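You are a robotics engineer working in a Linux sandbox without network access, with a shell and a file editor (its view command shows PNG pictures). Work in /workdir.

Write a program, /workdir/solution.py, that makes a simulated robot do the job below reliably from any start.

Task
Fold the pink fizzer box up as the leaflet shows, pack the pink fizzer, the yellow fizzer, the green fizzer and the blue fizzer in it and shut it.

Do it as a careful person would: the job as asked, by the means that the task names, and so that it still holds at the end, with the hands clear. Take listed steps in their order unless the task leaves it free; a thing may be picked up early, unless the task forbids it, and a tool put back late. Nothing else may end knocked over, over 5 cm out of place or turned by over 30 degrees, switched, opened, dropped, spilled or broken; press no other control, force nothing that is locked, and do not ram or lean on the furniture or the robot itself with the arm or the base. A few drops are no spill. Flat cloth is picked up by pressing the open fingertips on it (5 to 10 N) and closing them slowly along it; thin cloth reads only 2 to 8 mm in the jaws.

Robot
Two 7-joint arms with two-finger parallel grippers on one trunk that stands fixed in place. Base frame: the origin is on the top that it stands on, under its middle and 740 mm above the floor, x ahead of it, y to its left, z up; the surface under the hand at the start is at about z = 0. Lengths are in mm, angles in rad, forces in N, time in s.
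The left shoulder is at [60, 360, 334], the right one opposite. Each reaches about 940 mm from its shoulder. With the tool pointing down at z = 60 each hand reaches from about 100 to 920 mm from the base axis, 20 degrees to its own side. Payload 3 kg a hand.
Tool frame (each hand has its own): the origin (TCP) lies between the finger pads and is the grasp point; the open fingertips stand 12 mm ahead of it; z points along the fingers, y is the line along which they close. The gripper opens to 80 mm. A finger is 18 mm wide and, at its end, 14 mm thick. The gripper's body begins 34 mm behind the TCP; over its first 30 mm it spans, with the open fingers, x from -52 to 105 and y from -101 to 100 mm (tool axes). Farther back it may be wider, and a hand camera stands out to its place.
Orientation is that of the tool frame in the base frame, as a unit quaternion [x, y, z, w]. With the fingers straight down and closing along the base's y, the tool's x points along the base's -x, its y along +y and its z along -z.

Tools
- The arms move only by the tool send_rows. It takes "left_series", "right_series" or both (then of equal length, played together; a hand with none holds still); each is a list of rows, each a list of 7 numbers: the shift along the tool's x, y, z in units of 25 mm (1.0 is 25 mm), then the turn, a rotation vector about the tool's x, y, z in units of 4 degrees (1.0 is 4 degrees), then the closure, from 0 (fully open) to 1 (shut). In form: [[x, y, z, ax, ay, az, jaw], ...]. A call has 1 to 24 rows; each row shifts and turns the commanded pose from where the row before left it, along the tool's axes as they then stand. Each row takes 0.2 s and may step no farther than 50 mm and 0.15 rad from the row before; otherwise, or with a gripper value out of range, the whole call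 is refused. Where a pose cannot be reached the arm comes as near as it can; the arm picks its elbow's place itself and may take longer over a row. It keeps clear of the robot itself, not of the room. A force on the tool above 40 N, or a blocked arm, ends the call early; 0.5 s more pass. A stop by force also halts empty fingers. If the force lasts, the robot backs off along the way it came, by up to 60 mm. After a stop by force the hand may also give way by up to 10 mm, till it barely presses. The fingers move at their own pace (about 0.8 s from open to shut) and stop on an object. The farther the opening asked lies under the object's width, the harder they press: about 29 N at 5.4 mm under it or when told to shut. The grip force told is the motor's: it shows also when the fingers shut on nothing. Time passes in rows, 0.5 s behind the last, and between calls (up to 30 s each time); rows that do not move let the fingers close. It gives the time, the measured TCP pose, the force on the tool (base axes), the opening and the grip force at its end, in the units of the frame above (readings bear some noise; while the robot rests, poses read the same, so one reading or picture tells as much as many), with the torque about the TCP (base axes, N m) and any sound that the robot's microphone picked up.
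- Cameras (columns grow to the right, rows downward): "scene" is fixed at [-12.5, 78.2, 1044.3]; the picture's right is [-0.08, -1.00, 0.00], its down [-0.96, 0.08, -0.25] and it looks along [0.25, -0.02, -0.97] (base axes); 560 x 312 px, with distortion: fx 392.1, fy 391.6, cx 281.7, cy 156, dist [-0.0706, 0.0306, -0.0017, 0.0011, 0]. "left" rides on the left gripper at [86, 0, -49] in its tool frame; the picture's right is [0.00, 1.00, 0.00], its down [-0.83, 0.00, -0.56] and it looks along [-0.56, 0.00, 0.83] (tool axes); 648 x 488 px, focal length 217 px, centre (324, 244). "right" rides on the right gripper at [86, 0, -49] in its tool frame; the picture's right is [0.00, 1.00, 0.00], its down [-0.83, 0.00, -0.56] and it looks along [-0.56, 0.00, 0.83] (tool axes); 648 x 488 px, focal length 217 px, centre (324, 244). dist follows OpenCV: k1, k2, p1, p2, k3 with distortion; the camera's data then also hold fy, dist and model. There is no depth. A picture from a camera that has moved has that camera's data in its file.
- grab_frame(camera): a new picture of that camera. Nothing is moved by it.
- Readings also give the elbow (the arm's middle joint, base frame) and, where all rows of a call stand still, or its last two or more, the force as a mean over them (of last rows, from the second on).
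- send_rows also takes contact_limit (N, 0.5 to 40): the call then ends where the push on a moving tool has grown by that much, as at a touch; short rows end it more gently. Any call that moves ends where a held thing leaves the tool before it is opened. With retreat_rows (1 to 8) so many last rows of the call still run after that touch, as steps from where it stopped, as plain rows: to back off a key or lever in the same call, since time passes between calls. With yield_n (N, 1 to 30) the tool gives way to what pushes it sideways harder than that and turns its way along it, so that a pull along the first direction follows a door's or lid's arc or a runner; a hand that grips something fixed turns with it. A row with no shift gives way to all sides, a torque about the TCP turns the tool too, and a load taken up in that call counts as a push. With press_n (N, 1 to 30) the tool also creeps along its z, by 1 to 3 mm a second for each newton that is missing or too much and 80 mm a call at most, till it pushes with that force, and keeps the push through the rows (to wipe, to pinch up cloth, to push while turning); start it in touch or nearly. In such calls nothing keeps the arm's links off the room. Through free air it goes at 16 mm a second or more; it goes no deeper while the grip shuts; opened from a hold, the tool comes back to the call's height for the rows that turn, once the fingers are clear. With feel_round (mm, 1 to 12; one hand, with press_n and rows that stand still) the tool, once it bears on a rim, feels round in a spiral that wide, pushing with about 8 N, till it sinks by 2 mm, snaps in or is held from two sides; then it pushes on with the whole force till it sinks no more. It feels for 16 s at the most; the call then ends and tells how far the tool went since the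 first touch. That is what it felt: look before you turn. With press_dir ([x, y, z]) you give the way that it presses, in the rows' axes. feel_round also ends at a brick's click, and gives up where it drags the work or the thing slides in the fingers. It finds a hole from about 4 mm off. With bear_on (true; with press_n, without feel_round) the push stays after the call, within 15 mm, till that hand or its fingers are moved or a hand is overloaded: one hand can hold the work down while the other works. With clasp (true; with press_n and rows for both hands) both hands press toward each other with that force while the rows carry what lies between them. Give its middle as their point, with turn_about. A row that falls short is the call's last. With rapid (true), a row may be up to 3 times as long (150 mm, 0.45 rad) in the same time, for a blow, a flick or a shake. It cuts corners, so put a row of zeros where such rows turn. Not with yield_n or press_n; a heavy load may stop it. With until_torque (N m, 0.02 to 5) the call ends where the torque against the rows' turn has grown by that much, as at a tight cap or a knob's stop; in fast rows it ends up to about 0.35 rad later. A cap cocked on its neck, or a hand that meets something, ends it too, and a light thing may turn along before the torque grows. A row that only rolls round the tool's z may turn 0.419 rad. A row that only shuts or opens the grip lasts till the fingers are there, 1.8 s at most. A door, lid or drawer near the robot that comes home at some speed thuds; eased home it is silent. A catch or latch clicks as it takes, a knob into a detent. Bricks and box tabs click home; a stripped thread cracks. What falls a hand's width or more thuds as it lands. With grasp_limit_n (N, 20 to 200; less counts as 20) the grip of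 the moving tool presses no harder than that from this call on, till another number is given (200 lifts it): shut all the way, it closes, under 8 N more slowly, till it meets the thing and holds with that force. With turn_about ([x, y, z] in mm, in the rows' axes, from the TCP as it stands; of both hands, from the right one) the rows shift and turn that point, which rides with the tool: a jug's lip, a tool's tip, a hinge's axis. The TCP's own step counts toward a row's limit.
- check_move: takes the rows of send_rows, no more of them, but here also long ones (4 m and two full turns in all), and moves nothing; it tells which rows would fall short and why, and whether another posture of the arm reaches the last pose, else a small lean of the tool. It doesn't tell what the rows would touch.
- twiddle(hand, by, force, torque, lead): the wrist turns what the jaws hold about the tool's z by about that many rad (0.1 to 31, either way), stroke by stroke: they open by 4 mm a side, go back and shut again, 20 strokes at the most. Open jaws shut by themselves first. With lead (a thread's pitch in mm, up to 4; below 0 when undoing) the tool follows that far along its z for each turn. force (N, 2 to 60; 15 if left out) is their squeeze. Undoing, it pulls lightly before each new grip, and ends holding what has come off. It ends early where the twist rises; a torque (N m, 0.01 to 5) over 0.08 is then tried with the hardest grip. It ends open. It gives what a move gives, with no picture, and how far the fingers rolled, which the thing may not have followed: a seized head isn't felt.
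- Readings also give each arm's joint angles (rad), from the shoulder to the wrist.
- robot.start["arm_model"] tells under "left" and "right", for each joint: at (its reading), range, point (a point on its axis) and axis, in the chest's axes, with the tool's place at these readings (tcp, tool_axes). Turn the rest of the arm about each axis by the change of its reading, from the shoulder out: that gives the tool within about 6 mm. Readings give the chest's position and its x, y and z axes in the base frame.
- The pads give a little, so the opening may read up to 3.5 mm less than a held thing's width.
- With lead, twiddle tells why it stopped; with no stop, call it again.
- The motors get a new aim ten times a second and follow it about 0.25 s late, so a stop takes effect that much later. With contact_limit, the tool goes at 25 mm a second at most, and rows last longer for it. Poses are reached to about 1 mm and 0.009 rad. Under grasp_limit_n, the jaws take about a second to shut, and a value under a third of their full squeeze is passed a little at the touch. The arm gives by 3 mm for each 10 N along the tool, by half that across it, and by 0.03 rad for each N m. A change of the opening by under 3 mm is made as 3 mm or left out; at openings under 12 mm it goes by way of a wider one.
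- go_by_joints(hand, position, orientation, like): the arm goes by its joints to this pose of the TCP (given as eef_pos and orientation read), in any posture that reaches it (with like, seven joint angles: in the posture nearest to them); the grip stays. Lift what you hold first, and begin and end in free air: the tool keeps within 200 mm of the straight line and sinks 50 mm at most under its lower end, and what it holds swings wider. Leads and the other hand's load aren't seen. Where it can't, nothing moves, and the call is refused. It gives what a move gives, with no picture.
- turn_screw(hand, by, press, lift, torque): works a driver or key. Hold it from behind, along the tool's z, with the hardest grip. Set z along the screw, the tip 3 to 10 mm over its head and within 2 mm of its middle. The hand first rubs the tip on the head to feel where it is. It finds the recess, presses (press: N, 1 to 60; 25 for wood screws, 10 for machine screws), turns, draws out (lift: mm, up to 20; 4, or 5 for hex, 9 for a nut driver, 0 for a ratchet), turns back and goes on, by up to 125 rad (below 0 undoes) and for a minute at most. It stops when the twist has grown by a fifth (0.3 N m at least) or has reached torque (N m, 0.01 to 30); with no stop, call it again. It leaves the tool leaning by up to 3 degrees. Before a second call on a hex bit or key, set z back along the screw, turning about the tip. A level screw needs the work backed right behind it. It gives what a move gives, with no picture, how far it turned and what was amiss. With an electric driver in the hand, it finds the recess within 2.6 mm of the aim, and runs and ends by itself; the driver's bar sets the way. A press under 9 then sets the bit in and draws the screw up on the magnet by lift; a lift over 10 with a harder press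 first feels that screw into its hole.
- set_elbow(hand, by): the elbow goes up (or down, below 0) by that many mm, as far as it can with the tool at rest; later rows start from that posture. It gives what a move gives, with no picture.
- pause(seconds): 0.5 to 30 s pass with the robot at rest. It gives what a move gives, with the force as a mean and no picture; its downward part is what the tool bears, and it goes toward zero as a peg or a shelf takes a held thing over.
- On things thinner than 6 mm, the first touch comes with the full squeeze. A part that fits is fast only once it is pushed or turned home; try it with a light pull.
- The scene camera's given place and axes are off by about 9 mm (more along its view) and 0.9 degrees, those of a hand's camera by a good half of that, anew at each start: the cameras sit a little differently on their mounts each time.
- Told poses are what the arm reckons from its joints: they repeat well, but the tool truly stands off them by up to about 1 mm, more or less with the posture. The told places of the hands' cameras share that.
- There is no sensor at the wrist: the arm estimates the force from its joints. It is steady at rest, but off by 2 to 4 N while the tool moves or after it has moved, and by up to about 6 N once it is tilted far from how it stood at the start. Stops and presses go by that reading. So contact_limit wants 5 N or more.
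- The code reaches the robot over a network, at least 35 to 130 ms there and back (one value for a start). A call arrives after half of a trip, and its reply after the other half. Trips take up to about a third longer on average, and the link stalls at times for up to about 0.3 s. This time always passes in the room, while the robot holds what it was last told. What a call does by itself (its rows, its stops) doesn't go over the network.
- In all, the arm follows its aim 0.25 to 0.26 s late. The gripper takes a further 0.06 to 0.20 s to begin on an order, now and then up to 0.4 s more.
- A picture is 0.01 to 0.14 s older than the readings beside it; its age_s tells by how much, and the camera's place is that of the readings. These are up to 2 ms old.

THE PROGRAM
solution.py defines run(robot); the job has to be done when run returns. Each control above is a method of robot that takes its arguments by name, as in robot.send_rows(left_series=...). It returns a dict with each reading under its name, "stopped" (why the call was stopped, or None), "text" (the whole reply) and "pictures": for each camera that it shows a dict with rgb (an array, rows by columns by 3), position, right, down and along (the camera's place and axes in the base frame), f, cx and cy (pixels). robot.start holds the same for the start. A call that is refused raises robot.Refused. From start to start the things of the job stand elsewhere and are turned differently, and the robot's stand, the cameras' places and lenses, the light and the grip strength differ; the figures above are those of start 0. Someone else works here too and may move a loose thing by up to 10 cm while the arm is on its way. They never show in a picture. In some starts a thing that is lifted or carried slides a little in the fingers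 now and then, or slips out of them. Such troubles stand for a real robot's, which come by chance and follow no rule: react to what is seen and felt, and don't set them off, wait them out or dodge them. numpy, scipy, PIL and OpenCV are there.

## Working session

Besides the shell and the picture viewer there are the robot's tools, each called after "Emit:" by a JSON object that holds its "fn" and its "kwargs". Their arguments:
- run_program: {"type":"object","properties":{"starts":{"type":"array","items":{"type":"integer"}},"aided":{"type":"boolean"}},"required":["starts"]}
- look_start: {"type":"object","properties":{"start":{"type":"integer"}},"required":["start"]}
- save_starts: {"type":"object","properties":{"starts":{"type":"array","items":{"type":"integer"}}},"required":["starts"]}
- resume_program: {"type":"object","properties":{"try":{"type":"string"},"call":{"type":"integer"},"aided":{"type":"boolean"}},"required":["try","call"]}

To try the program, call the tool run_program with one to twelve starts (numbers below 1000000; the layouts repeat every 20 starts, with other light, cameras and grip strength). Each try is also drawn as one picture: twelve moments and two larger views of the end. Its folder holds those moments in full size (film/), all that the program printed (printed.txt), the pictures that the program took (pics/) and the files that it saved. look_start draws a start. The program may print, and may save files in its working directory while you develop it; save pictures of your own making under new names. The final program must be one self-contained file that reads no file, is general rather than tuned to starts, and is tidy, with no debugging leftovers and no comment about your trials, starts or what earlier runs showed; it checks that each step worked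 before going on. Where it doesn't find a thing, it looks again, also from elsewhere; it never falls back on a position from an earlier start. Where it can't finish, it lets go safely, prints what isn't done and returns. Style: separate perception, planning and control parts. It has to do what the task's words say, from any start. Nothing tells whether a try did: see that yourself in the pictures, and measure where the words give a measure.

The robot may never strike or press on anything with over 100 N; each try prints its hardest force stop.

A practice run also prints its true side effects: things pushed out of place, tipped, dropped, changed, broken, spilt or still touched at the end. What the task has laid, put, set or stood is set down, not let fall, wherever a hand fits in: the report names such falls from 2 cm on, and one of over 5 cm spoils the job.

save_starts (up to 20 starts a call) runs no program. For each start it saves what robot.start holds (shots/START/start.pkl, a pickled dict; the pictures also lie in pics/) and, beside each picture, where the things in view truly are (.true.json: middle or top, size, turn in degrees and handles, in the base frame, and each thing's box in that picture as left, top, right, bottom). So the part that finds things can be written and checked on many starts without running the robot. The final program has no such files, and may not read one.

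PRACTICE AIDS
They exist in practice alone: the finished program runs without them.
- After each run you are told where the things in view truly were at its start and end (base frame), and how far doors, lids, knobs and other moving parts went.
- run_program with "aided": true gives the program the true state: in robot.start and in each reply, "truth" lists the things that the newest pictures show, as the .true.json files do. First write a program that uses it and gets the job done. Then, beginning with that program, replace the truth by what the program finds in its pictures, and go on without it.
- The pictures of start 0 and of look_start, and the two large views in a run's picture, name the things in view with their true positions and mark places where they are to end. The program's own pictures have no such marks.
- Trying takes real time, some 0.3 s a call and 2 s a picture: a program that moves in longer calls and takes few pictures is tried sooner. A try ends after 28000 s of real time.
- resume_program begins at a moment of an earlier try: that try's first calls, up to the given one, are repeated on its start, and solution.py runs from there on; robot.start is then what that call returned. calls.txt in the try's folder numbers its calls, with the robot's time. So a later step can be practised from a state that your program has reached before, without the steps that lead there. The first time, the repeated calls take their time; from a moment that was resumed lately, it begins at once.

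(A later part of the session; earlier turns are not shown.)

```bash
cd /workdir && ls && wc -l src/*.py dev/*.py && cat src/10_geometry.py
```

```text
__pycache__
dev
pics
runs
shots
solution.py
src
start0
w
   316 src/10_geometry.py
   284 src/30_planning.py
   127 src/40_control.py
   460 src/50_steps.py
    83 src/60_job.py
    29 dev/base0.py
    74 dev/base1.py
    56 dev/coll.py
    25 dev/e1.py
    31 dev/e2.py
    20 dev/e3.py
    24 dev/e4.py
    21 dev/e5.py
    16 dev/e6.py
    32 dev/e7.py
    17 dev/e8.py
    31 dev/e9.py
    26 dev/env.py
    12 dev/f0.py
     9 dev/f1.py
    19 dev/f2.py
    23 dev/f3.py
     8 dev/gaps.py
    23 dev/hv.py
    38 dev/kin.py
    22 dev/kin0.py
    25 dev/lay.py
    16 dev/mont.py
    84 dev/ops1.py
    77 dev/ops2.py
     6 dev/pre.py
    52 dev/shim.py
     5 dev/t.py
     5 dev/tail.py
    17 dev/viz.py
  2113 total
"""Fold the pink fizzer box, pack the four fizzers in it and shut it.

Lengths are in mm, forces in N and angles in degrees; only joint angles are in rad.
The parts of this file: geometry, perception, planning, control, the steps and the job.
"""
import itertools
from contextlib import suppress
from dataclasses import dataclass, field, replace

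import cv2
import numpy as np
from scipy import ndimage
from scipy.optimize import least_squares
from scipy.spatial import cKDTree
from scipy.spatial.transform import Rotation

# ======================================================================================
# Geometry: poses, the robot's arms and the box's blank
# ======================================================================================

HANDS = ("left", "right")
OTHER = {"left": "right", "right": "left"}
OWN_SIDE = {"left": 1, "right": -1}
UP = np.array([0.0, 0.0, 1.0])
TIP = 12.0          # how far the fingertips stand ahead of the TCP
FINGER = 14.0       # a fingertip's thickness
WIDE = 80.0         # the gripper's full opening


def cosd(angle):
    return np.cos(np.radians(angle))


def sind(angle):
    return np.sin(np.radians(angle))


def wrap(angle):
    return (angle + 180) % 360 - 180


def heading(azimuth):
    return np.array([cosd(azimuth), sind(azimuth), 0.0])


def turn(axis, angle):
    return cv2.Rodrigues(np.radians(angle) * np.asarray(axis, float))[0]


class Pose:
    """A frame. As an aim for a hand it may also name the gripper's opening."""

    def __init__(self, p=(0, 0, 0), R=np.eye(3), width=None):
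        self.p, self.R, self.width = np.array(p, float), R, width

    def __matmul__(self, other):
        return Pose(self.apply(other.p), self.R @ other.R, other.width)

    def apply(self, points):
        return np.asarray(points, float) @ self.R.T + self.p

    def inverse(self):
        return Pose(-self.R.T @ self.p, self.R.T)

    def moved(self, x=0.0, y=0.0, z=0.0):
        return Pose(self.p + (x, y, z), self.R, self.width)

    def raised_to(self, z):
        return self.moved(z=max(0.0, z - self.p[2]))

    def opened(self, width):
        return Pose(self.p, self.R, width)


def on_table(x, y, yaw):
    return Pose((x, y, 0), turn(UP, yaw))


def tool_at(point, camera=0.0, pitch=0.0, roll=0.0, width=None, touch=(0, 0, TIP)):
    """The pose that puts the tool's point `touch` at `point`, fingers down.

    The camera stands toward the azimuth `camera`; the hand leans toward its camera by
    `pitch` and toward the tool's +y by `roll`.
    """
    R = (turn(UP, camera - 180) @ turn((0, 1, 0), -pitch) @ turn((1, 0, 0), -roll)
         @ np.diag([-1.0, 1.0, -1.0]))
    return Pose(np.asarray(point, float) - R @ touch, R, width)


def _beads(link, start, end, radius, count):
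    return [(link, centre, radius) for centre in np.linspace(start, end, count)]


class Arm:
    """Kinematics of one arm, and its shape as a string of spheres."""

    UPPER, FORE, ELBOW, WRIST, REACH = 316.0, 384.0, 82.5, 88.0, 207.0
    OFFSETS = np.array([(0, 0, 0), (0, 0, 0), (0, 0, UPPER), (ELBOW, 0, 0),
                        (-ELBOW, 0, FORE), (0, 0, 0), (-WRIST, 0, REACH)])
    LINKS = (_beads(0, (0, -72, 0), (0, 72, 0), 66, 3)
             + _beads(2, (0, 0, -245), (0, 0, -80), 60, 4)
             + _beads(3, (0, -55, 0), (0, 55, 0), 60, 3)
             + _beads(4, (0, 0, -300), (0, 0, -220), 60, 3)
             + _beads(4, (0, 40, -180), (0, 40, -180), 48, 1)
             + _beads(4, (0, 75, -130), (0, 85, -60), 34, 3)
             + _beads(4, (0, 50, 0), (0, 80, 0), 52, 2)
             + _beads(5, (0, 0, 0), (-40, 0, 0), 50, 2)
             + _beads(5, (-88, 0, -36), (-88, 0, 64), 46, 4))
    HAND = (_beads(6, (0, -62, -122), (0, -62, -122), 34, 1)
            + _beads(6, (0, -72, -60), (0, 72, -60), 31, 7)
            + _beads(6, (0, -78, -80), (0, 78, -80), 26, 7)
            + _beads(6, (-38, 0, -52), (-38, 0, -72), 22, 2)
            + _beads(6, (93, 0, -60), (93, 0, -60), 22, 1)
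            + _beads(6, (45, 0, -82), (70, 0, -72), 10, 3)
            + _beads(6, (0, -47, -10), (0, 47, -10), 14, 2))
    RADII = np.array([radius for _, _, radius in LINKS + HAND])

    def __init__(self, hand, start):
        model = start["arm_model"][hand]
        self.shoulder = np.add(start["chest position"], model["point"][0])
        self.limits = np.array(model["range"], float)
        self.mirror = -OWN_SIDE[hand]
        self.signs = np.array([self.mirror, 1] * 3 + [self.mirror], float)
        self.beads = [np.reshape([centre for i, centre, _ in self.LINKS + self.HAND if i == link], (-1, 3))
                      * (1, self.mirror, 1) for link in range(7)]

    def margin(self, postures):
        """How far each posture stays from the nearest joint limit."""
        return np.minimum(postures - self.limits[:, 0], self.limits[:, 1] - postures).min(-1)

    def frames(self, postures):
        """The origin and the axes of each link; the last origin is the TCP."""
        q = np.asarray(postures, float) * self.signs
        cos, sin = np.cos(q)[..., None], np.sin(q)[..., None]
        origin, R, frames = self.shoulder, np.zeros((*q.shape[:-1], 3, 3)) + np.eye(3), []
        for i, offset in enumerate(self.OFFSETS):
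            origin, c, s = origin + R @ offset, cos[..., i, :], sin[..., i, :]
            x, y, z = np.moveaxis(R, -1, 0)
            R = np.stack((c * x - s * z, y, s * x + c * z) if i % 2 else
                         (c * x + s * y, c * y - s * x, z), -1)
            frames.append((origin, R))
        return frames

    def spheres(self, postures):
        """The centres of the arm's spheres for each posture."""
        return np.concatenate([origin[..., None, :] + beads @ np.swapaxes(R, -1, -2)
                               for beads, (origin, R) in zip(self.beads, self.frames(postures))], -2)

    def follow(self, postures, shift, spin=np.zeros(3)):
        """The postures after the tool has shifted and turned, with the least joint motion."""
        count = 2 + int(max(np.abs(shift).max() / 50, np.abs(spin).max() / 0.25))
        frames = self.frames(postures)
        start, start_R = frames[-1]
        for part in np.r_[1:count + 1, count] / count:
            origins = np.stack([origin for origin, _ in frames], -2)
            axes = np.stack([R[..., 2 - i % 2] for i, (_, R) in enumerate(frames)], -2)
            tcp, R = frames[-1]
            jacobian = np.concatenate([np.cross(axes, tcp[:, None] - origins) / 1000, axes], -1)
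            goal_R = Rotation.from_rotvec(part * spin).as_matrix() @ start_R
            error = np.c_[(start + part * shift - tcp) / 1000, np.cross(R, goal_R, axis=1).sum(2) / 2]
            weights = np.linalg.solve(np.swapaxes(jacobian, 1, 2) @ jacobian + 1e-4 * np.eye(6),
                                      error[..., None])
            postures = postures + (jacobian @ weights)[..., 0] * self.signs
            frames = self.frames(postures)
        return postures

    def postures(self, pose, samples=120):
        """All postures that reach a pose, sampled along the last joint's range."""
        q7 = np.linspace(*self.limits[6], samples) * self.signs[6]
        tool = pose.R[:, 2]
        aside = np.outer(np.cos(q7), pose.R[:, 0]) - np.outer(np.sin(q7), pose.R[:, 1])
        axis6 = np.cross(tool, aside)
        wrist = pose.p - self.REACH * tool + self.WRIST * aside - self.shoulder
        span = np.linalg.norm(wrist, axis=1)
        ray = wrist / span[:, None]
        upper, fore = np.hypot(self.ELBOW, (self.UPPER, self.FORE))
        kinks = np.arctan2(self.ELBOW, (self.UPPER, self.FORE))

        def between(a, b, axis):
            return np.arctan2((np.cross(a, b) * axis).sum(1), (a * b).sum(1))

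        found = []
        with np.errstate(invalid="ignore"):
            q4 = kinks.sum() + np.arccos((span**2 - upper**2 - fore**2) / (2 * upper * fore))
            bend = q4 - np.arctan2(self.ELBOW + fore * np.sin(q4 - kinks[1]),
                                   self.UPPER + fore * np.cos(q4 - kinks[1]))
            along, across = ray @ tool, -(ray * aside).sum(1)
            for wrist_sign, shoulder_sign in itertools.product((1, -1), repeat=2):
                q6 = np.arctan2(across, along) + wrist_sign * np.arccos(
                    np.cos(bend) / np.hypot(along, across))
                q6 = (q6 + 1.5) % (2 * np.pi) - 1.5
                axis5 = np.outer(np.cos(q6), tool) - np.sin(q6)[:, None] * aside
                axis4 = np.cross(ray, axis5) / np.sin(bend)[:, None]
                axis3 = (np.cos(q4)[:, None] * axis5
                         - np.sin(q4)[:, None] * np.cross(axis4, axis5))
                q2 = shoulder_sign * np.arccos(axis3[:, 2])
                q1 = np.arctan2(shoulder_sign * axis3[:, 1], shoulder_sign * axis3[:, 0])
                axis2 = np.c_[-np.sin(q1), np.cos(q1), 0 * q1]
                found.append(np.c_[q1, q2, between(axis2, axis4, axis3), q4,
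                                   between(axis4, axis6, axis5), q6, q7] * self.signs)
            found = np.vstack(found)
            return found[self.margin(found) > 0]


def _ring(centre, radius):
    return [centre + radius * heading(azimuth) for azimuth in range(0, 360, 20)]


# Surface points of the camera mast (its foot, its bar and its pole) and of the arms' columns.
TRUNK = np.vstack([_ring((0, 0, z), 46) for z in (0, 20, 40)]
                  + [list(itertools.product(range(-120, 81, 10), (-23, 0, 23), (88, 105)))]
                  + [_ring((15 - 0.2 * z, 0, z), 20) for z in range(105, 700, 20)]
                  + [_ring((x, 360 * side, z), radius) for side in (1, -1) for x, z, radius in
                     [(40, 0, 100)] + [(60, z, 80 if z < 100 else 70) for z in range(0, 220, 30)]])

CARD = 3.0          # the card's thickness
HEIGHT = 46.0       # the folded box's height


@dataclass(frozen=True)
class Panel:
    """A panel of the flat blank: x runs across it, y from the base toward the lid."""

    parent: str
    crease: tuple       # a point of the crease that joins it to its parent
    azimuth: float      # the way in which it reaches out from that crease
    outline: np.ndarray

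    @property
    def frame(self):
        """On the table under the crease, with x along the flat panel."""
        return on_table(*self.crease, self.azimuth)

    @property
    def length(self):
        return ((self.outline - self.crease) @ heading(self.azimuth)[:2]).max()


def _blank():
    def across(half):
        return np.array(half + [(-x, y) for x, y in half[::-1]], float)

    panels = {
        "base": Panel("", (0, 0), 0, across([(81.5, -74), (81.5, 74)])),
        "front wall": Panel("base", (0, -74), -90, across([(82, -117), (82, -74)])),
        "wall top": Panel("front wall", (0, -117), -90, across([(79, -124), (79, -117)])),
        "inner wall": Panel("wall top", (0, -124), -90, across([(78, -167), (78, -124)])),
        "back wall": Panel("base", (0, 74), 90, across([(82, 74), (82, 117)])),
        "lid": Panel("back wall", (0, 117), 90, across([(77, 117), (77, 255)])),
        "lid flap": Panel("lid", (0, 255), 90, across([(71, 255), (60, 290)])),
    }
    for word, sign in (("right", 1), ("left", -1)):
        side, outward = f"{word} side", 90 - 90 * sign
        for name, parent, crease, azimuth, outline in (
            ("side", "base", (81.5, 0), outward,
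             [(81.5, -71), (125, -71), (125, 71), (81.5, 71)]),
            ("front ear", side, (103, -70.7), -90,
             [(84, -128), (114, -128), (123, -109), (123, -70.7), (84, -70.7)]),
            ("back ear", side, (103, 70.7), 90,
             [(84, 70.7), (123, 70.7), (123, 102), (114, 121), (84, 121)]),
            ("lid wing", "lid", (77, 198), outward,
             [(77, 122), (80, 122), (112, 162), (112, 235), (100, 249), (77, 249)]),
        ):
            panels[f"{word} {name}"] = Panel(parent, (sign * crease[0], crease[1]), azimuth,
                                             (np.array(outline, float) * (sign, 1))[::sign])
    return panels


BLANK = _blank()
CREASES = tuple(name for name, panel in BLANK.items() if panel.parent)


@dataclass(frozen=True)
class Box:
    """Where the box's base lies, and how far each crease is folded."""

    x: float
    y: float
    yaw: float
    folds: dict = field(default_factory=lambda: dict.fromkeys(CREASES, 0.0))

    @property
    def frame(self):
        return on_table(self.x, self.y, self.yaw)

    @property
    def place(self):
        return np.array([self.x, self.y, self.yaw])

    def placed(self, place):
        return Box(*place, self.folds)

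    def folded(self, folds):
        return replace(self, folds={**self.folds, **folds})

    def placements(self):
        """For each panel, the map from the flat blank to the base frame."""
        placed = {"base": self.frame}
        for name in CREASES:
            panel = BLANK[name]
            pivot = np.array([*panel.crease, CARD / 2])
            R = turn(heading(panel.azimuth - 90), self.folds[name])
            placed[name] = placed[panel.parent] @ Pose(pivot - R @ pivot, R)
        return placed

    def edge_points(self, spacing):
        """Points all along the panels' edges, in the base frame."""
        points = []
        for name, placement in self.placements().items():
            corners = np.pad(BLANK[name].outline, ((0, 0), (0, 1)), constant_values=CARD / 2)
            for a, b in zip(corners, np.roll(corners, -1, 0)):
                count = int(np.linalg.norm(b - a) / spacing) + 1
                points.append(placement.apply(np.linspace(a, b, count, endpoint=False)))
        return np.vstack(points)
```

```bash
cd /workdir && cat src/30_planning.py
```

```text
# ======================================================================================
# Planning: which hand does what and in which posture, and where the box should lie
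# ======================================================================================

TRAVEL_HEIGHT = 250.0
WATCH = {"left": tool_at((350, 130, TRAVEL_HEIGHT), 90, -15),
         "right": tool_at((400, -220, TRAVEL_HEIGHT), -90, -15)}
ASIDE = {hand: tool_at((330, 330 * side, 400), 90 * side) for hand, side in OWN_SIDE.items()}


class Trouble(Exception):
    """A step could not be planned or did not go as planned."""


def manners(spins=(0, 180), leans=(0,)):
    """Ways of holding the hand, turned and leant about its fingertips, that do the same work."""
    return [Pose((0, 0, TIP - 6.5 * abs(sind(lean))), turn(UP, spin) @ turn((0, 1, 0), lean))
            @ Pose((0, 0, -TIP)) for spin in spins for lean in leans]


def held(pose, manner):
    return (pose @ manner).opened(pose.width)


def entry_over(hand, pose):
    """Where a hand travels to before it comes down to a pose."""
    if pose.p[2] >= TRAVEL_HEIGHT:
        return pose
    return pose.raised_to(TRAVEL_HEIGHT).moved(y=25 * OWN_SIDE[hand])


@dataclass
class Role:
    """One hand's part in a step: its key poses, in a frame that is fixed to the box."""

    frame: Pose
    keys: list
    manners: list = field(default_factory=manners)
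    hand_gap: float = 10.0      # how near this hand may come to the other hand


@dataclass
class Course:
    """One way for one arm to play a role."""

    hand: str
    manner: Pose
    entry: Pose
    posture: np.ndarray     # at the entry
    spheres: np.ndarray     # by pose: the entry, halfway down, then the role's keys
    merit: float


def goals_of(cast):
    return {course.hand: (course.entry, course.posture) for course in cast}


def arm_gaps(first, second, hand_gap=np.inf):
    """The least gap between two arms for each pair of their sphere sets.

    The two hands themselves don't count as long as they stay `hand_gap` apart.
    """
    a, b = first.reshape(-1, 3), second.reshape(-1, 3)
    squares = (a * a).sum(1)[:, None] + (b * b).sum(1) - 2 * a @ b.T
    count, links = len(Arm.RADII), len(Arm.LINKS)
    gaps = np.sqrt(np.abs(squares)).reshape(-1, count, len(b) // count, count)
    gaps -= (Arm.RADII[:, None] + Arm.RADII)[:, None]
    hands = gaps[:, links:, :, links:]
    hands[hands > hand_gap] = np.inf
    return gaps.min(1).min(-1).reshape(first.shape[:-2] + second.shape[:-2])


class Planner:
    def __init__(self, start):
        self.arms = {hand: Arm(hand, start) for hand in HANDS}
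        self.watching = {hand: self.easy_posture(hand, WATCH[hand]) for hand in HANDS}
        self.aside = {hand: self.easy_posture(hand, ASIDE[hand]) for hand in HANDS}
        self.set_obstacles(np.zeros((0, 3)))

    def set_obstacles(self, points):
        """Takes the surface points of all that must not be touched; adds the trunk."""
        self.obstacles = cKDTree(np.vstack([points, TRUNK]))
        self.idle = {hand: [course for pose in (WATCH, ASIDE)
                            for course in self.courses(hand, [pose[hand]], [Pose()])] for hand in HANDS}

    def clearance(self, spheres):
        distance = self.obstacles.query(spheres, distance_upper_bound=120)[0]
        return (distance - Arm.RADII).min(-1)

    def courses(self, hand, keys, choices, spare=0):
        """The best ways for an arm to go through these poses, in any of these manners."""
        arm, entry = self.arms[hand], entry_over(hand, keys[0])
        starts = []
        for manner in choices:
            q = arm.postures(held(entry, manner), 90)
            q = q[(abs(q[:, 0] - 0.8) < 1.7) & (abs(q[:, 2]) < 1.3) & (abs(q[:, 4]) < 1.75)
                  & (arm.margin(q) > 0.22 + 0.02 * spare)]
            starts += [(manner, posture) for posture in q[::1 + len(q) // 8]]
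        if not starts:
            return []
        poses = [entry, Pose((entry.p + keys[0].p) / 2, entry.R)] + keys
        offsets = np.array([manner.p for manner, _ in starts])
        track = [np.array([posture for _, posture in starts])]
        for a, b in zip(poses, poses[1:]):
            track.append(arm.follow(track[-1], b.apply(offsets) - a.apply(offsets),
                                    Rotation.from_matrix(b.R @ a.R.T).as_rotvec()))
        track = np.array(track)
        spheres = arm.spheres(track).astype(np.float32)
        margin, room = arm.margin(track).min(0), self.clearance(spheres).min(0)
        good = ((margin > 0.12 + 0.04 * spare) & (room > 8 + 6 * spare)
                & (abs(np.diff(track, axis=0)).max((0, 2)) < 1.6) & (track[..., 3].min(0) > 0.85)
                & ((spheres[..., 2] - Arm.RADII)[..., :len(Arm.LINKS)].min((0, 2)) > 55))
        merit = (100 * np.minimum(margin, 0.4) + 0.6 * np.minimum(room, 40)
                 - 8 * abs(track[..., [2, 4]]).max(0).sum(1))
        return [Course(hand, manner, held(entry, manner), posture, spheres[:, i], merit[i])
                for i, (manner, posture) in enumerate(starts) if good[i]]

    def cast(self, frame, roles, spare=0):
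        """Gives each role a hand and a posture. Returns the two hands' courses, or None.

        The higher `spare`, the more room has to be left to spare.
        """
        casts, hand_gap = [], min(role.hand_gap for role in roles)
        keys = [[frame @ role.frame @ key for key in role.keys] for role in roles]
        for hand in HANDS:
            if len(roles) > 1 and (keys[0][0].p[1] - keys[1][0].p[1]) * OWN_SIDE[hand] < -140:
                continue
            firsts = self.courses(hand, keys[0], roles[0].manners, spare)
            seconds = firsts and (self.idle[OTHER[hand]] if len(roles) == 1 else
                                  self.courses(OTHER[hand], keys[1], roles[1].manners, spare))
            if not seconds:
                continue
            a, b = (np.array([course.spheres for course in courses]) for courses in (firsts, seconds))
            gaps = np.min([arm_gaps(a[:, i], b[:, i], hand_gap) for i in (0, 1, 2, -1)], 0)
            merit = np.add.outer(*([course.merit for course in courses] for courses in (firsts, seconds)))
            hope = np.where(gaps < 12 + 8 * spare, -np.inf, merit + np.minimum(gaps, 70))
            for index in np.argsort(-hope, None)[:min(12, np.isfinite(hope).sum())]:
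                i, j = np.unravel_index(index, hope.shape)
                gap = min(gaps[i, j], arm_gaps(a[i, 2:], b[j, 2:], hand_gap).min())
                if gap >= 12 + 8 * spare:
                    casts.append((merit[i, j] + min(gap, 70), (firsts[i], seconds[j])))
        for _, cast in sorted(casts, key=lambda entry: -entry[0])[:4]:
            if self.route(self.watching, goals_of(cast))[1] > 3:
                return cast
        return None

    def way_up(self, now, rises):
        """The shifts by which the hands best rise by so much, away from all that is near."""
        sideways = np.array([0 * UP] + [length * heading(azimuth) for length in (35, 80)
                                        for azimuth in range(0, 360, 45)])
        shifts = {hand: sideways * (rises[hand] > 0) + rises[hand] * UP for hand in HANDS}
        postures = {hand: np.tile(now[hand], (len(sideways), 1)) for hand in HANDS}
        merit = -0.1 * np.add.outer(*[np.linalg.norm(sideways, axis=1)] * 2)
        for _ in range(4):
            spheres, room = [], []
            for hand, arm in self.arms.items():
                postures[hand] = arm.follow(postures[hand], shifts[hand] / 4)
                spheres.append(arm.spheres(postures[hand]))
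                room.append(np.minimum(self.clearance(spheres[-1]), 200 * arm.margin(postures[hand])))
            least = np.minimum(arm_gaps(*spheres), np.minimum.outer(*room))
            merit -= 0.1 * np.maximum(0, 35 - least) ** 2
        best = np.unravel_index(merit.argmax(), merit.shape)
        return {hand: shifts[hand][i] for hand, i in zip(HANDS, best)}

    def easy_posture(self, hand, pose):
        """The posture for a pose in free air with the elbow upright."""
        q = self.arms[hand].postures(pose, 300)
        q = q[(abs(q[:, 0] - 0.8) < 1.9) & (self.arms[hand].margin(q) > 0.22)]
        if not len(q):
            raise Trouble("a pose is out of reach")
        return q[np.argmin(abs(q[:, 2]) + 0.3 * abs(q[:, 4]))]

    def route(self, now, goals, barred=()):
        """Orders the joint moves to `goals` (hand: pose and posture), stepping aside if need be.

        The first move is to none of the `barred` poses. Returns the moves and the least gap.
        """
        direct = [(hand, *goal) for hand, goal in goals.items()]
        aside = [(hand, ASIDE[hand], self.aside[hand]) for hand in goals]
        best = (), -np.inf
        for count in range(len(aside) + 1):
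            for first, then in itertools.product(itertools.permutations(aside, count),
                                                 itertools.permutations(direct)):
                state, least = dict(now), -np.inf if (first + then)[0][1] in barred else np.inf
                for hand, _, posture in first + then:
                    swept = self.arms[hand].spheres(np.linspace(state[hand], posture, 16)[1:])
                    still = self.arms[OTHER[hand]].spheres(state[OTHER[hand]])
                    least = min(least, arm_gaps(swept, still).min(), self.clearance(swept).min())
                    state[hand] = posture
                if least > best[1]:
                    best = first + then, least
            if best[1] > 8:
                break
        return best


class Floor:
    """The room that the blank has on the table, by its place (x, y, yaw)."""

    LOW, CELL, SHAPE = np.array([-200, -800, 0]), np.array([10, 10, 5]), (110, 170, 72)
    MARGIN = 22.0

    def __init__(self, obstacles, box):
        taken = np.zeros(self.SHAPE[:2], bool)
        cells = self.cells(obstacles[obstacles[:, 2] < 70])
        taken[cells[:2]] = True
        distance = ndimage.distance_transform_edt(~taken) * self.CELL[0]
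        distance = np.pad(distance, 32)
        points = replace(box, x=0, y=0, yaw=0).edge_points(25)
        self.room = np.zeros(self.SHAPE, np.float32)
        for k in range(self.SHAPE[2]):
            shifts = np.unique(np.rint(points @ turn(UP, 5 * k)[:2].T / 10).astype(int) + 32, axis=0)
            self.room[..., k] = np.min([distance[i:i + self.SHAPE[0], j:j + self.SHAPE[1]]
                                        for i, j in shifts], 0)

    def cells(self, places):
        i, j, k = np.moveaxis(np.rint((places - self.LOW) / self.CELL).astype(int), -1, 0)
        return i.clip(0, self.SHAPE[0] - 1), j.clip(0, self.SHAPE[1] - 1), k % self.SHAPE[2]

    def explore(self, place, ways, allowed, depth=5):
        """Searches breadth first where the blank gets by sliding along parts of the ways.

        `ways` holds shifts in the blank's own frame, by way and stride; `allowed` tells which
        of them can be made first. Returns the places, how many slides each takes, and the
        way and stride of its first slide.
        """
        places, firsts, found = np.array([place], float), None, []
        seen = np.zeros(np.array(self.SHAPE) // 2, bool)
        for count in range(1, depth + 1):
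            x, y, yaw = places.T[..., None, None]
            ends = np.stack([x + cosd(yaw) * ways[..., 0] - sind(yaw) * ways[..., 1],
                             y + sind(yaw) * ways[..., 0] + cosd(yaw) * ways[..., 1],
                             yaw + ways[..., 2]], -1)
            least = np.minimum(self.MARGIN, self.room[self.cells(places)])[:, None, None]
            clear = np.minimum.accumulate(self.room[self.cells(ends)] >= least, -1)
            clear &= (abs(ends[..., 0] - 360) < 160) & (abs(ends[..., 1]) < 330)
            origin, way, stride = np.nonzero(clear & allowed if count == 1 else clear)
            order = np.argsort(stride, kind="stable")
            places = ends[origin, way, stride][order]
            firsts = (np.c_[way, stride] if count == 1 else firsts[origin])[order]
            cells = np.ravel_multi_index(np.array(self.cells(places)) // 2, seen.shape)
            cells, index = np.unique(cells, return_index=True)
            index = index[~seen.flat[cells]]
            seen.flat[cells] = True
            places, firsts = places[index], firsts[index]
            found.append((places, np.full(len(places), count), firsts))
        return map(np.concatenate, zip(*found))


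def apart(places, place):
    """How far places (x, y, yaw) of the box are from one, a degree counting as 3 mm."""
    shift = np.asarray(places, float) - place
    return np.hypot(np.hypot(shift[..., 0], shift[..., 1]), 3 * wrap(shift[..., 2]))


def plan_slide(planner, box, steps, slides, spare):
    """The first slide toward a place where the arms have room for one of the steps."""
    floor = Floor(planner.obstacles.data, box)
    ways = np.array([slide.way for slide in slides])
    allowed = np.ones(ways.shape[:2], bool)
    cramped = [box.place]
    for _ in range(25):
        places, counts, firsts = floor.explore(box.place, ways, allowed)
        cost = (70 * counts + 0.25 * apart(places, box.place)
                + np.min([apart(places, station) for station in steps[0].STATIONS], 0))
        cost[floor.room[floor.cells(places)] < floor.MARGIN] = np.inf
        for i in np.argsort(cost)[:np.isfinite(cost).sum()]:
            if apart(cramped, places[i]).min() > 12 + 0.25 * len(cramped):
                there = box.placed(places[i])
                if any(planner.cast(there.frame, step.roles(there), spare) for step in steps):
                    break
                cramped.append(places[i])
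        else:
            break
        way, stride = firsts[i]
        slide = replace(slides[way], way=ways[way, :stride + 1])
        cast = planner.cast(box.frame, slide.roles(box))
        log('   slide',way,stride,'to',places[i],'in',counts[i],'tested',len(cramped),bool(cast))  # DEV
        if cast:
            return slide
        allowed[way, stride // 2:] = False
    raise Trouble("no place was found where the arms have room")
```

```bash
cd /workdir && cat src/40_control.py && cat src/60_job.py
```

```text
# ======================================================================================
# Control: the two hands, driven by poses
# ======================================================================================

STIFFNESS = 2.6     # N for each mm by which a hand is aimed into what it touches


class Halted(Trouble):
    """A move ended early."""


class Drive:
    """Turns poses in the base frame into the robot's calls and keeps its readings."""

    def __init__(self, robot):
        self.robot, self.reading, self.heard = robot, robot.start, ""
        self.aims = {hand: self.pose(hand) for hand in HANDS}

    def pose(self, hand):
        return Pose(self.reading[f"{hand}_eef_pos"],
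                    Rotation.from_quat(self.reading[f"{hand}_orientation"]).as_matrix(),
                    self.reading[f"{hand}_width"])

    def postures(self):
        return {hand: np.array(self.reading[f"{hand}_joint angles"]) for hand in HANDS}

    def picture(self, camera):
        return self.robot.grab_frame(camera=camera)["pictures"][camera]

    def move(self, paths, step=40.0, **options):
        """Takes each hand through its poses, `step` mm a row; the hands keep in step."""
        rows = {hand: [] for hand in paths}
        for goals in zip(*paths.values()):
            legs = []
            for hand, goal in zip(paths, goals):
                aim = self.aims[hand]
                self.aims[hand] = goal.opened(aim.width if goal.width is None else goal.width)
                legs.append((hand, aim.R.T @ (goal.p - aim.p),
                             Rotation.from_matrix(aim.R.T @ goal.R).as_rotvec()))
            count = int(np.ceil(max(max(np.linalg.norm(shift) / step,
                                        np.linalg.norm(spin) / 0.13, 1)
                                    for _, shift, spin in legs)))
            for hand, shift, spin in legs:
                closure = float(np.clip(1 - self.aims[hand].width / WIDE, 0, 1))
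                for i in range(count):
                    ahead = Rotation.from_rotvec(-spin * i / count).apply(shift / count)
                    rows[hand].append([*(ahead / 25).tolist(),
                                       *(np.degrees(spin) / count / 4).tolist(), closure])
        for i in range(0, max(map(len, rows.values())), 24):
            self._call(self.robot.send_rows, **options,
                       **{f"{hand}_series": series[i:i + 24] for hand, series in rows.items()})

    def by_joints(self, hand, pose, posture):
        if abs(self.postures()[hand] - posture).max() > 0.02:
            self.aims[hand] = pose.opened(self.aims[hand].width)
            self._call(self.robot.go_by_joints, hand=hand, position=pose.p.tolist(),
                       orientation=Rotation.from_matrix(pose.R).as_quat().tolist(),
                       like=posture.tolist())

    def wait(self, seconds):
        self._call(self.robot.pause, seconds=seconds)

    def _call(self, control, **arguments):
        try:
            self.reading = control(**arguments)
            self.heard += self.reading["text"]
            reason = self.reading["stopped"]
            if "out of reach" in self.reading["text"]:
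                reason = "out of reach"
        except self.robot.Refused as refusal:
            reason = f"refused: {refusal}"
        if reason:
            for hand in HANDS:
                self.aims[hand] = self.pose(hand).opened(self.aims[hand].width)
            raise Halted(reason)


@dataclass(eq=False)
class Hand:
    """A hand as a step sees it: in the frame of its role, whatever the manner in which it is held."""

    drive: Drive
    name: str
    frame: Pose
    manner: Pose

    def outward(self, pose):
        return held(self.frame @ pose, self.manner)

    def inward(self, pose):
        return held(self.frame.inverse() @ pose, self.manner.inverse())

    @property
    def aim(self):
        return self.inward(self.drive.aims[self.name])

    @property
    def pose(self):
        return self.inward(self.drive.pose(self.name))

    @property
    def force(self):
        return self.frame.R.T @ self.drive.reading[f"{self.name}_ft_force"]

    def go(self, *poses, **options):
        together({self: poses}, **options)

    def grip(self, width):
        self.go(self.aim.opened(width))

    def press(self, pose, force):
        """Comes down to a pose in touch and bears on it."""
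        self.go(pose.moved(z=14), step=25)
        idle = self.force[2]
        self.go(pose.moved(z=-0.6 * force / STIFFNESS), step=3)
        missing = force - (self.force[2] - idle)
        if missing > 0.85 * force:
            raise Trouble("the hand found nothing to bear on")
        self.go(self.aim.moved(z=-missing / STIFFNESS), step=2)


def together(paths, **options):
    drive = next(iter(paths)).drive
    drive.move({hand.name: [hand.outward(pose) for pose in poses]
                for hand, poses in paths.items()}, **options)


# ======================================================================================
# The job
# ======================================================================================

class Job:
    def __init__(self, robot):
        self.drive = Drive(robot)
        self.planner = Planner(robot.start)
        self.eyes = Eyes(robot.start)
        self.box = None

    def travel(self, goals):
        """Takes the arms through free air to `goals`, by another route where one is refused."""
        barred = []
        for _ in range(8):
            moves, gap = self.planner.route(self.drive.postures(), goals, barred)
            if gap < -8:
                self.climb(dict.fromkeys(HANDS, 30.0))
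                barred = []
                continue
            try:
                for hand, pose, posture in moves:
                    self.drive.by_joints(hand, pose, posture)
                return
            except Halted:
                barred.append(pose)
        raise Trouble("there is no clear way for the arms")

    def climb(self, rises):
        shifts = self.planner.way_up(self.drive.postures(), rises)
        paths = {hand: [self.drive.aims[hand].moved(*shifts[hand]).opened(WIDE)] for hand in HANDS}
        try:
            self.drive.move(paths, step=30)
        except Halted:
            for hand in HANDS:
                with suppress(Halted):
                    self.drive.move({hand: paths[hand]}, step=30)

    def let_go(self):
        """Opens the fingers wherever they may be pinching the card."""
        aims = self.drive.aims
        with suppress(Halted):
            self.drive.move({hand: [aim.opened(max(aim.width, 30))] for hand, aim in aims.items()})

    def rise(self):
        """Takes the hands straight up out of the box, then apart to the travel height."""
        aims = self.drive.aims
        if min(aim.p[2] for aim in aims.values()) < 70:
            with suppress(Halted):
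                self.drive.move({hand: [aims[hand].raised_to(75)] for hand in HANDS}, step=25)
        rises = {hand: max(0, TRAVEL_HEIGHT - aims[hand].p[2]) for hand in HANDS}
        if max(rises.values()) > 15:
            self.climb(rises)

    def look(self):
        self.rise()
        self.travel({hand: (WATCH[hand], self.planner.watching[hand]) for hand in HANDS})
        self.box = self.eyes.look(self.drive)
        self.planner.set_obstacles(self.eyes.obstacles)

    def enter(self, roles):
        """Brings the hands over the first poses of their roles."""
        cast = self.planner.cast(self.box.frame, roles)
        if not cast:
            raise Trouble("the arms have no room for it")
        self.travel(goals_of(cast))
        hands = [Hand(self.drive, course.hand, self.box.frame @ role.frame, course.manner)
                 for course, role in zip(cast, roles)]
        together({hand: [role.keys[0].raised_to(90)] for hand, role in zip(hands, roles)}, step=25)
        return hands

    def next_move(self, steps):
        """One of the steps, or else a slide of the box that makes room for them."""
        for spare in (1, 0):
            for step in steps:
                if self.planner.cast(self.box.frame, step.roles(self.box), spare):
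                    return step
            with suppress(Trouble):
                slides = Drag.choices(self.box) or Shove.choices()
                return plan_slide(self.planner, self.box, steps, slides, spare + 1)
        raise Trouble("no place was found where the arms have room")
```

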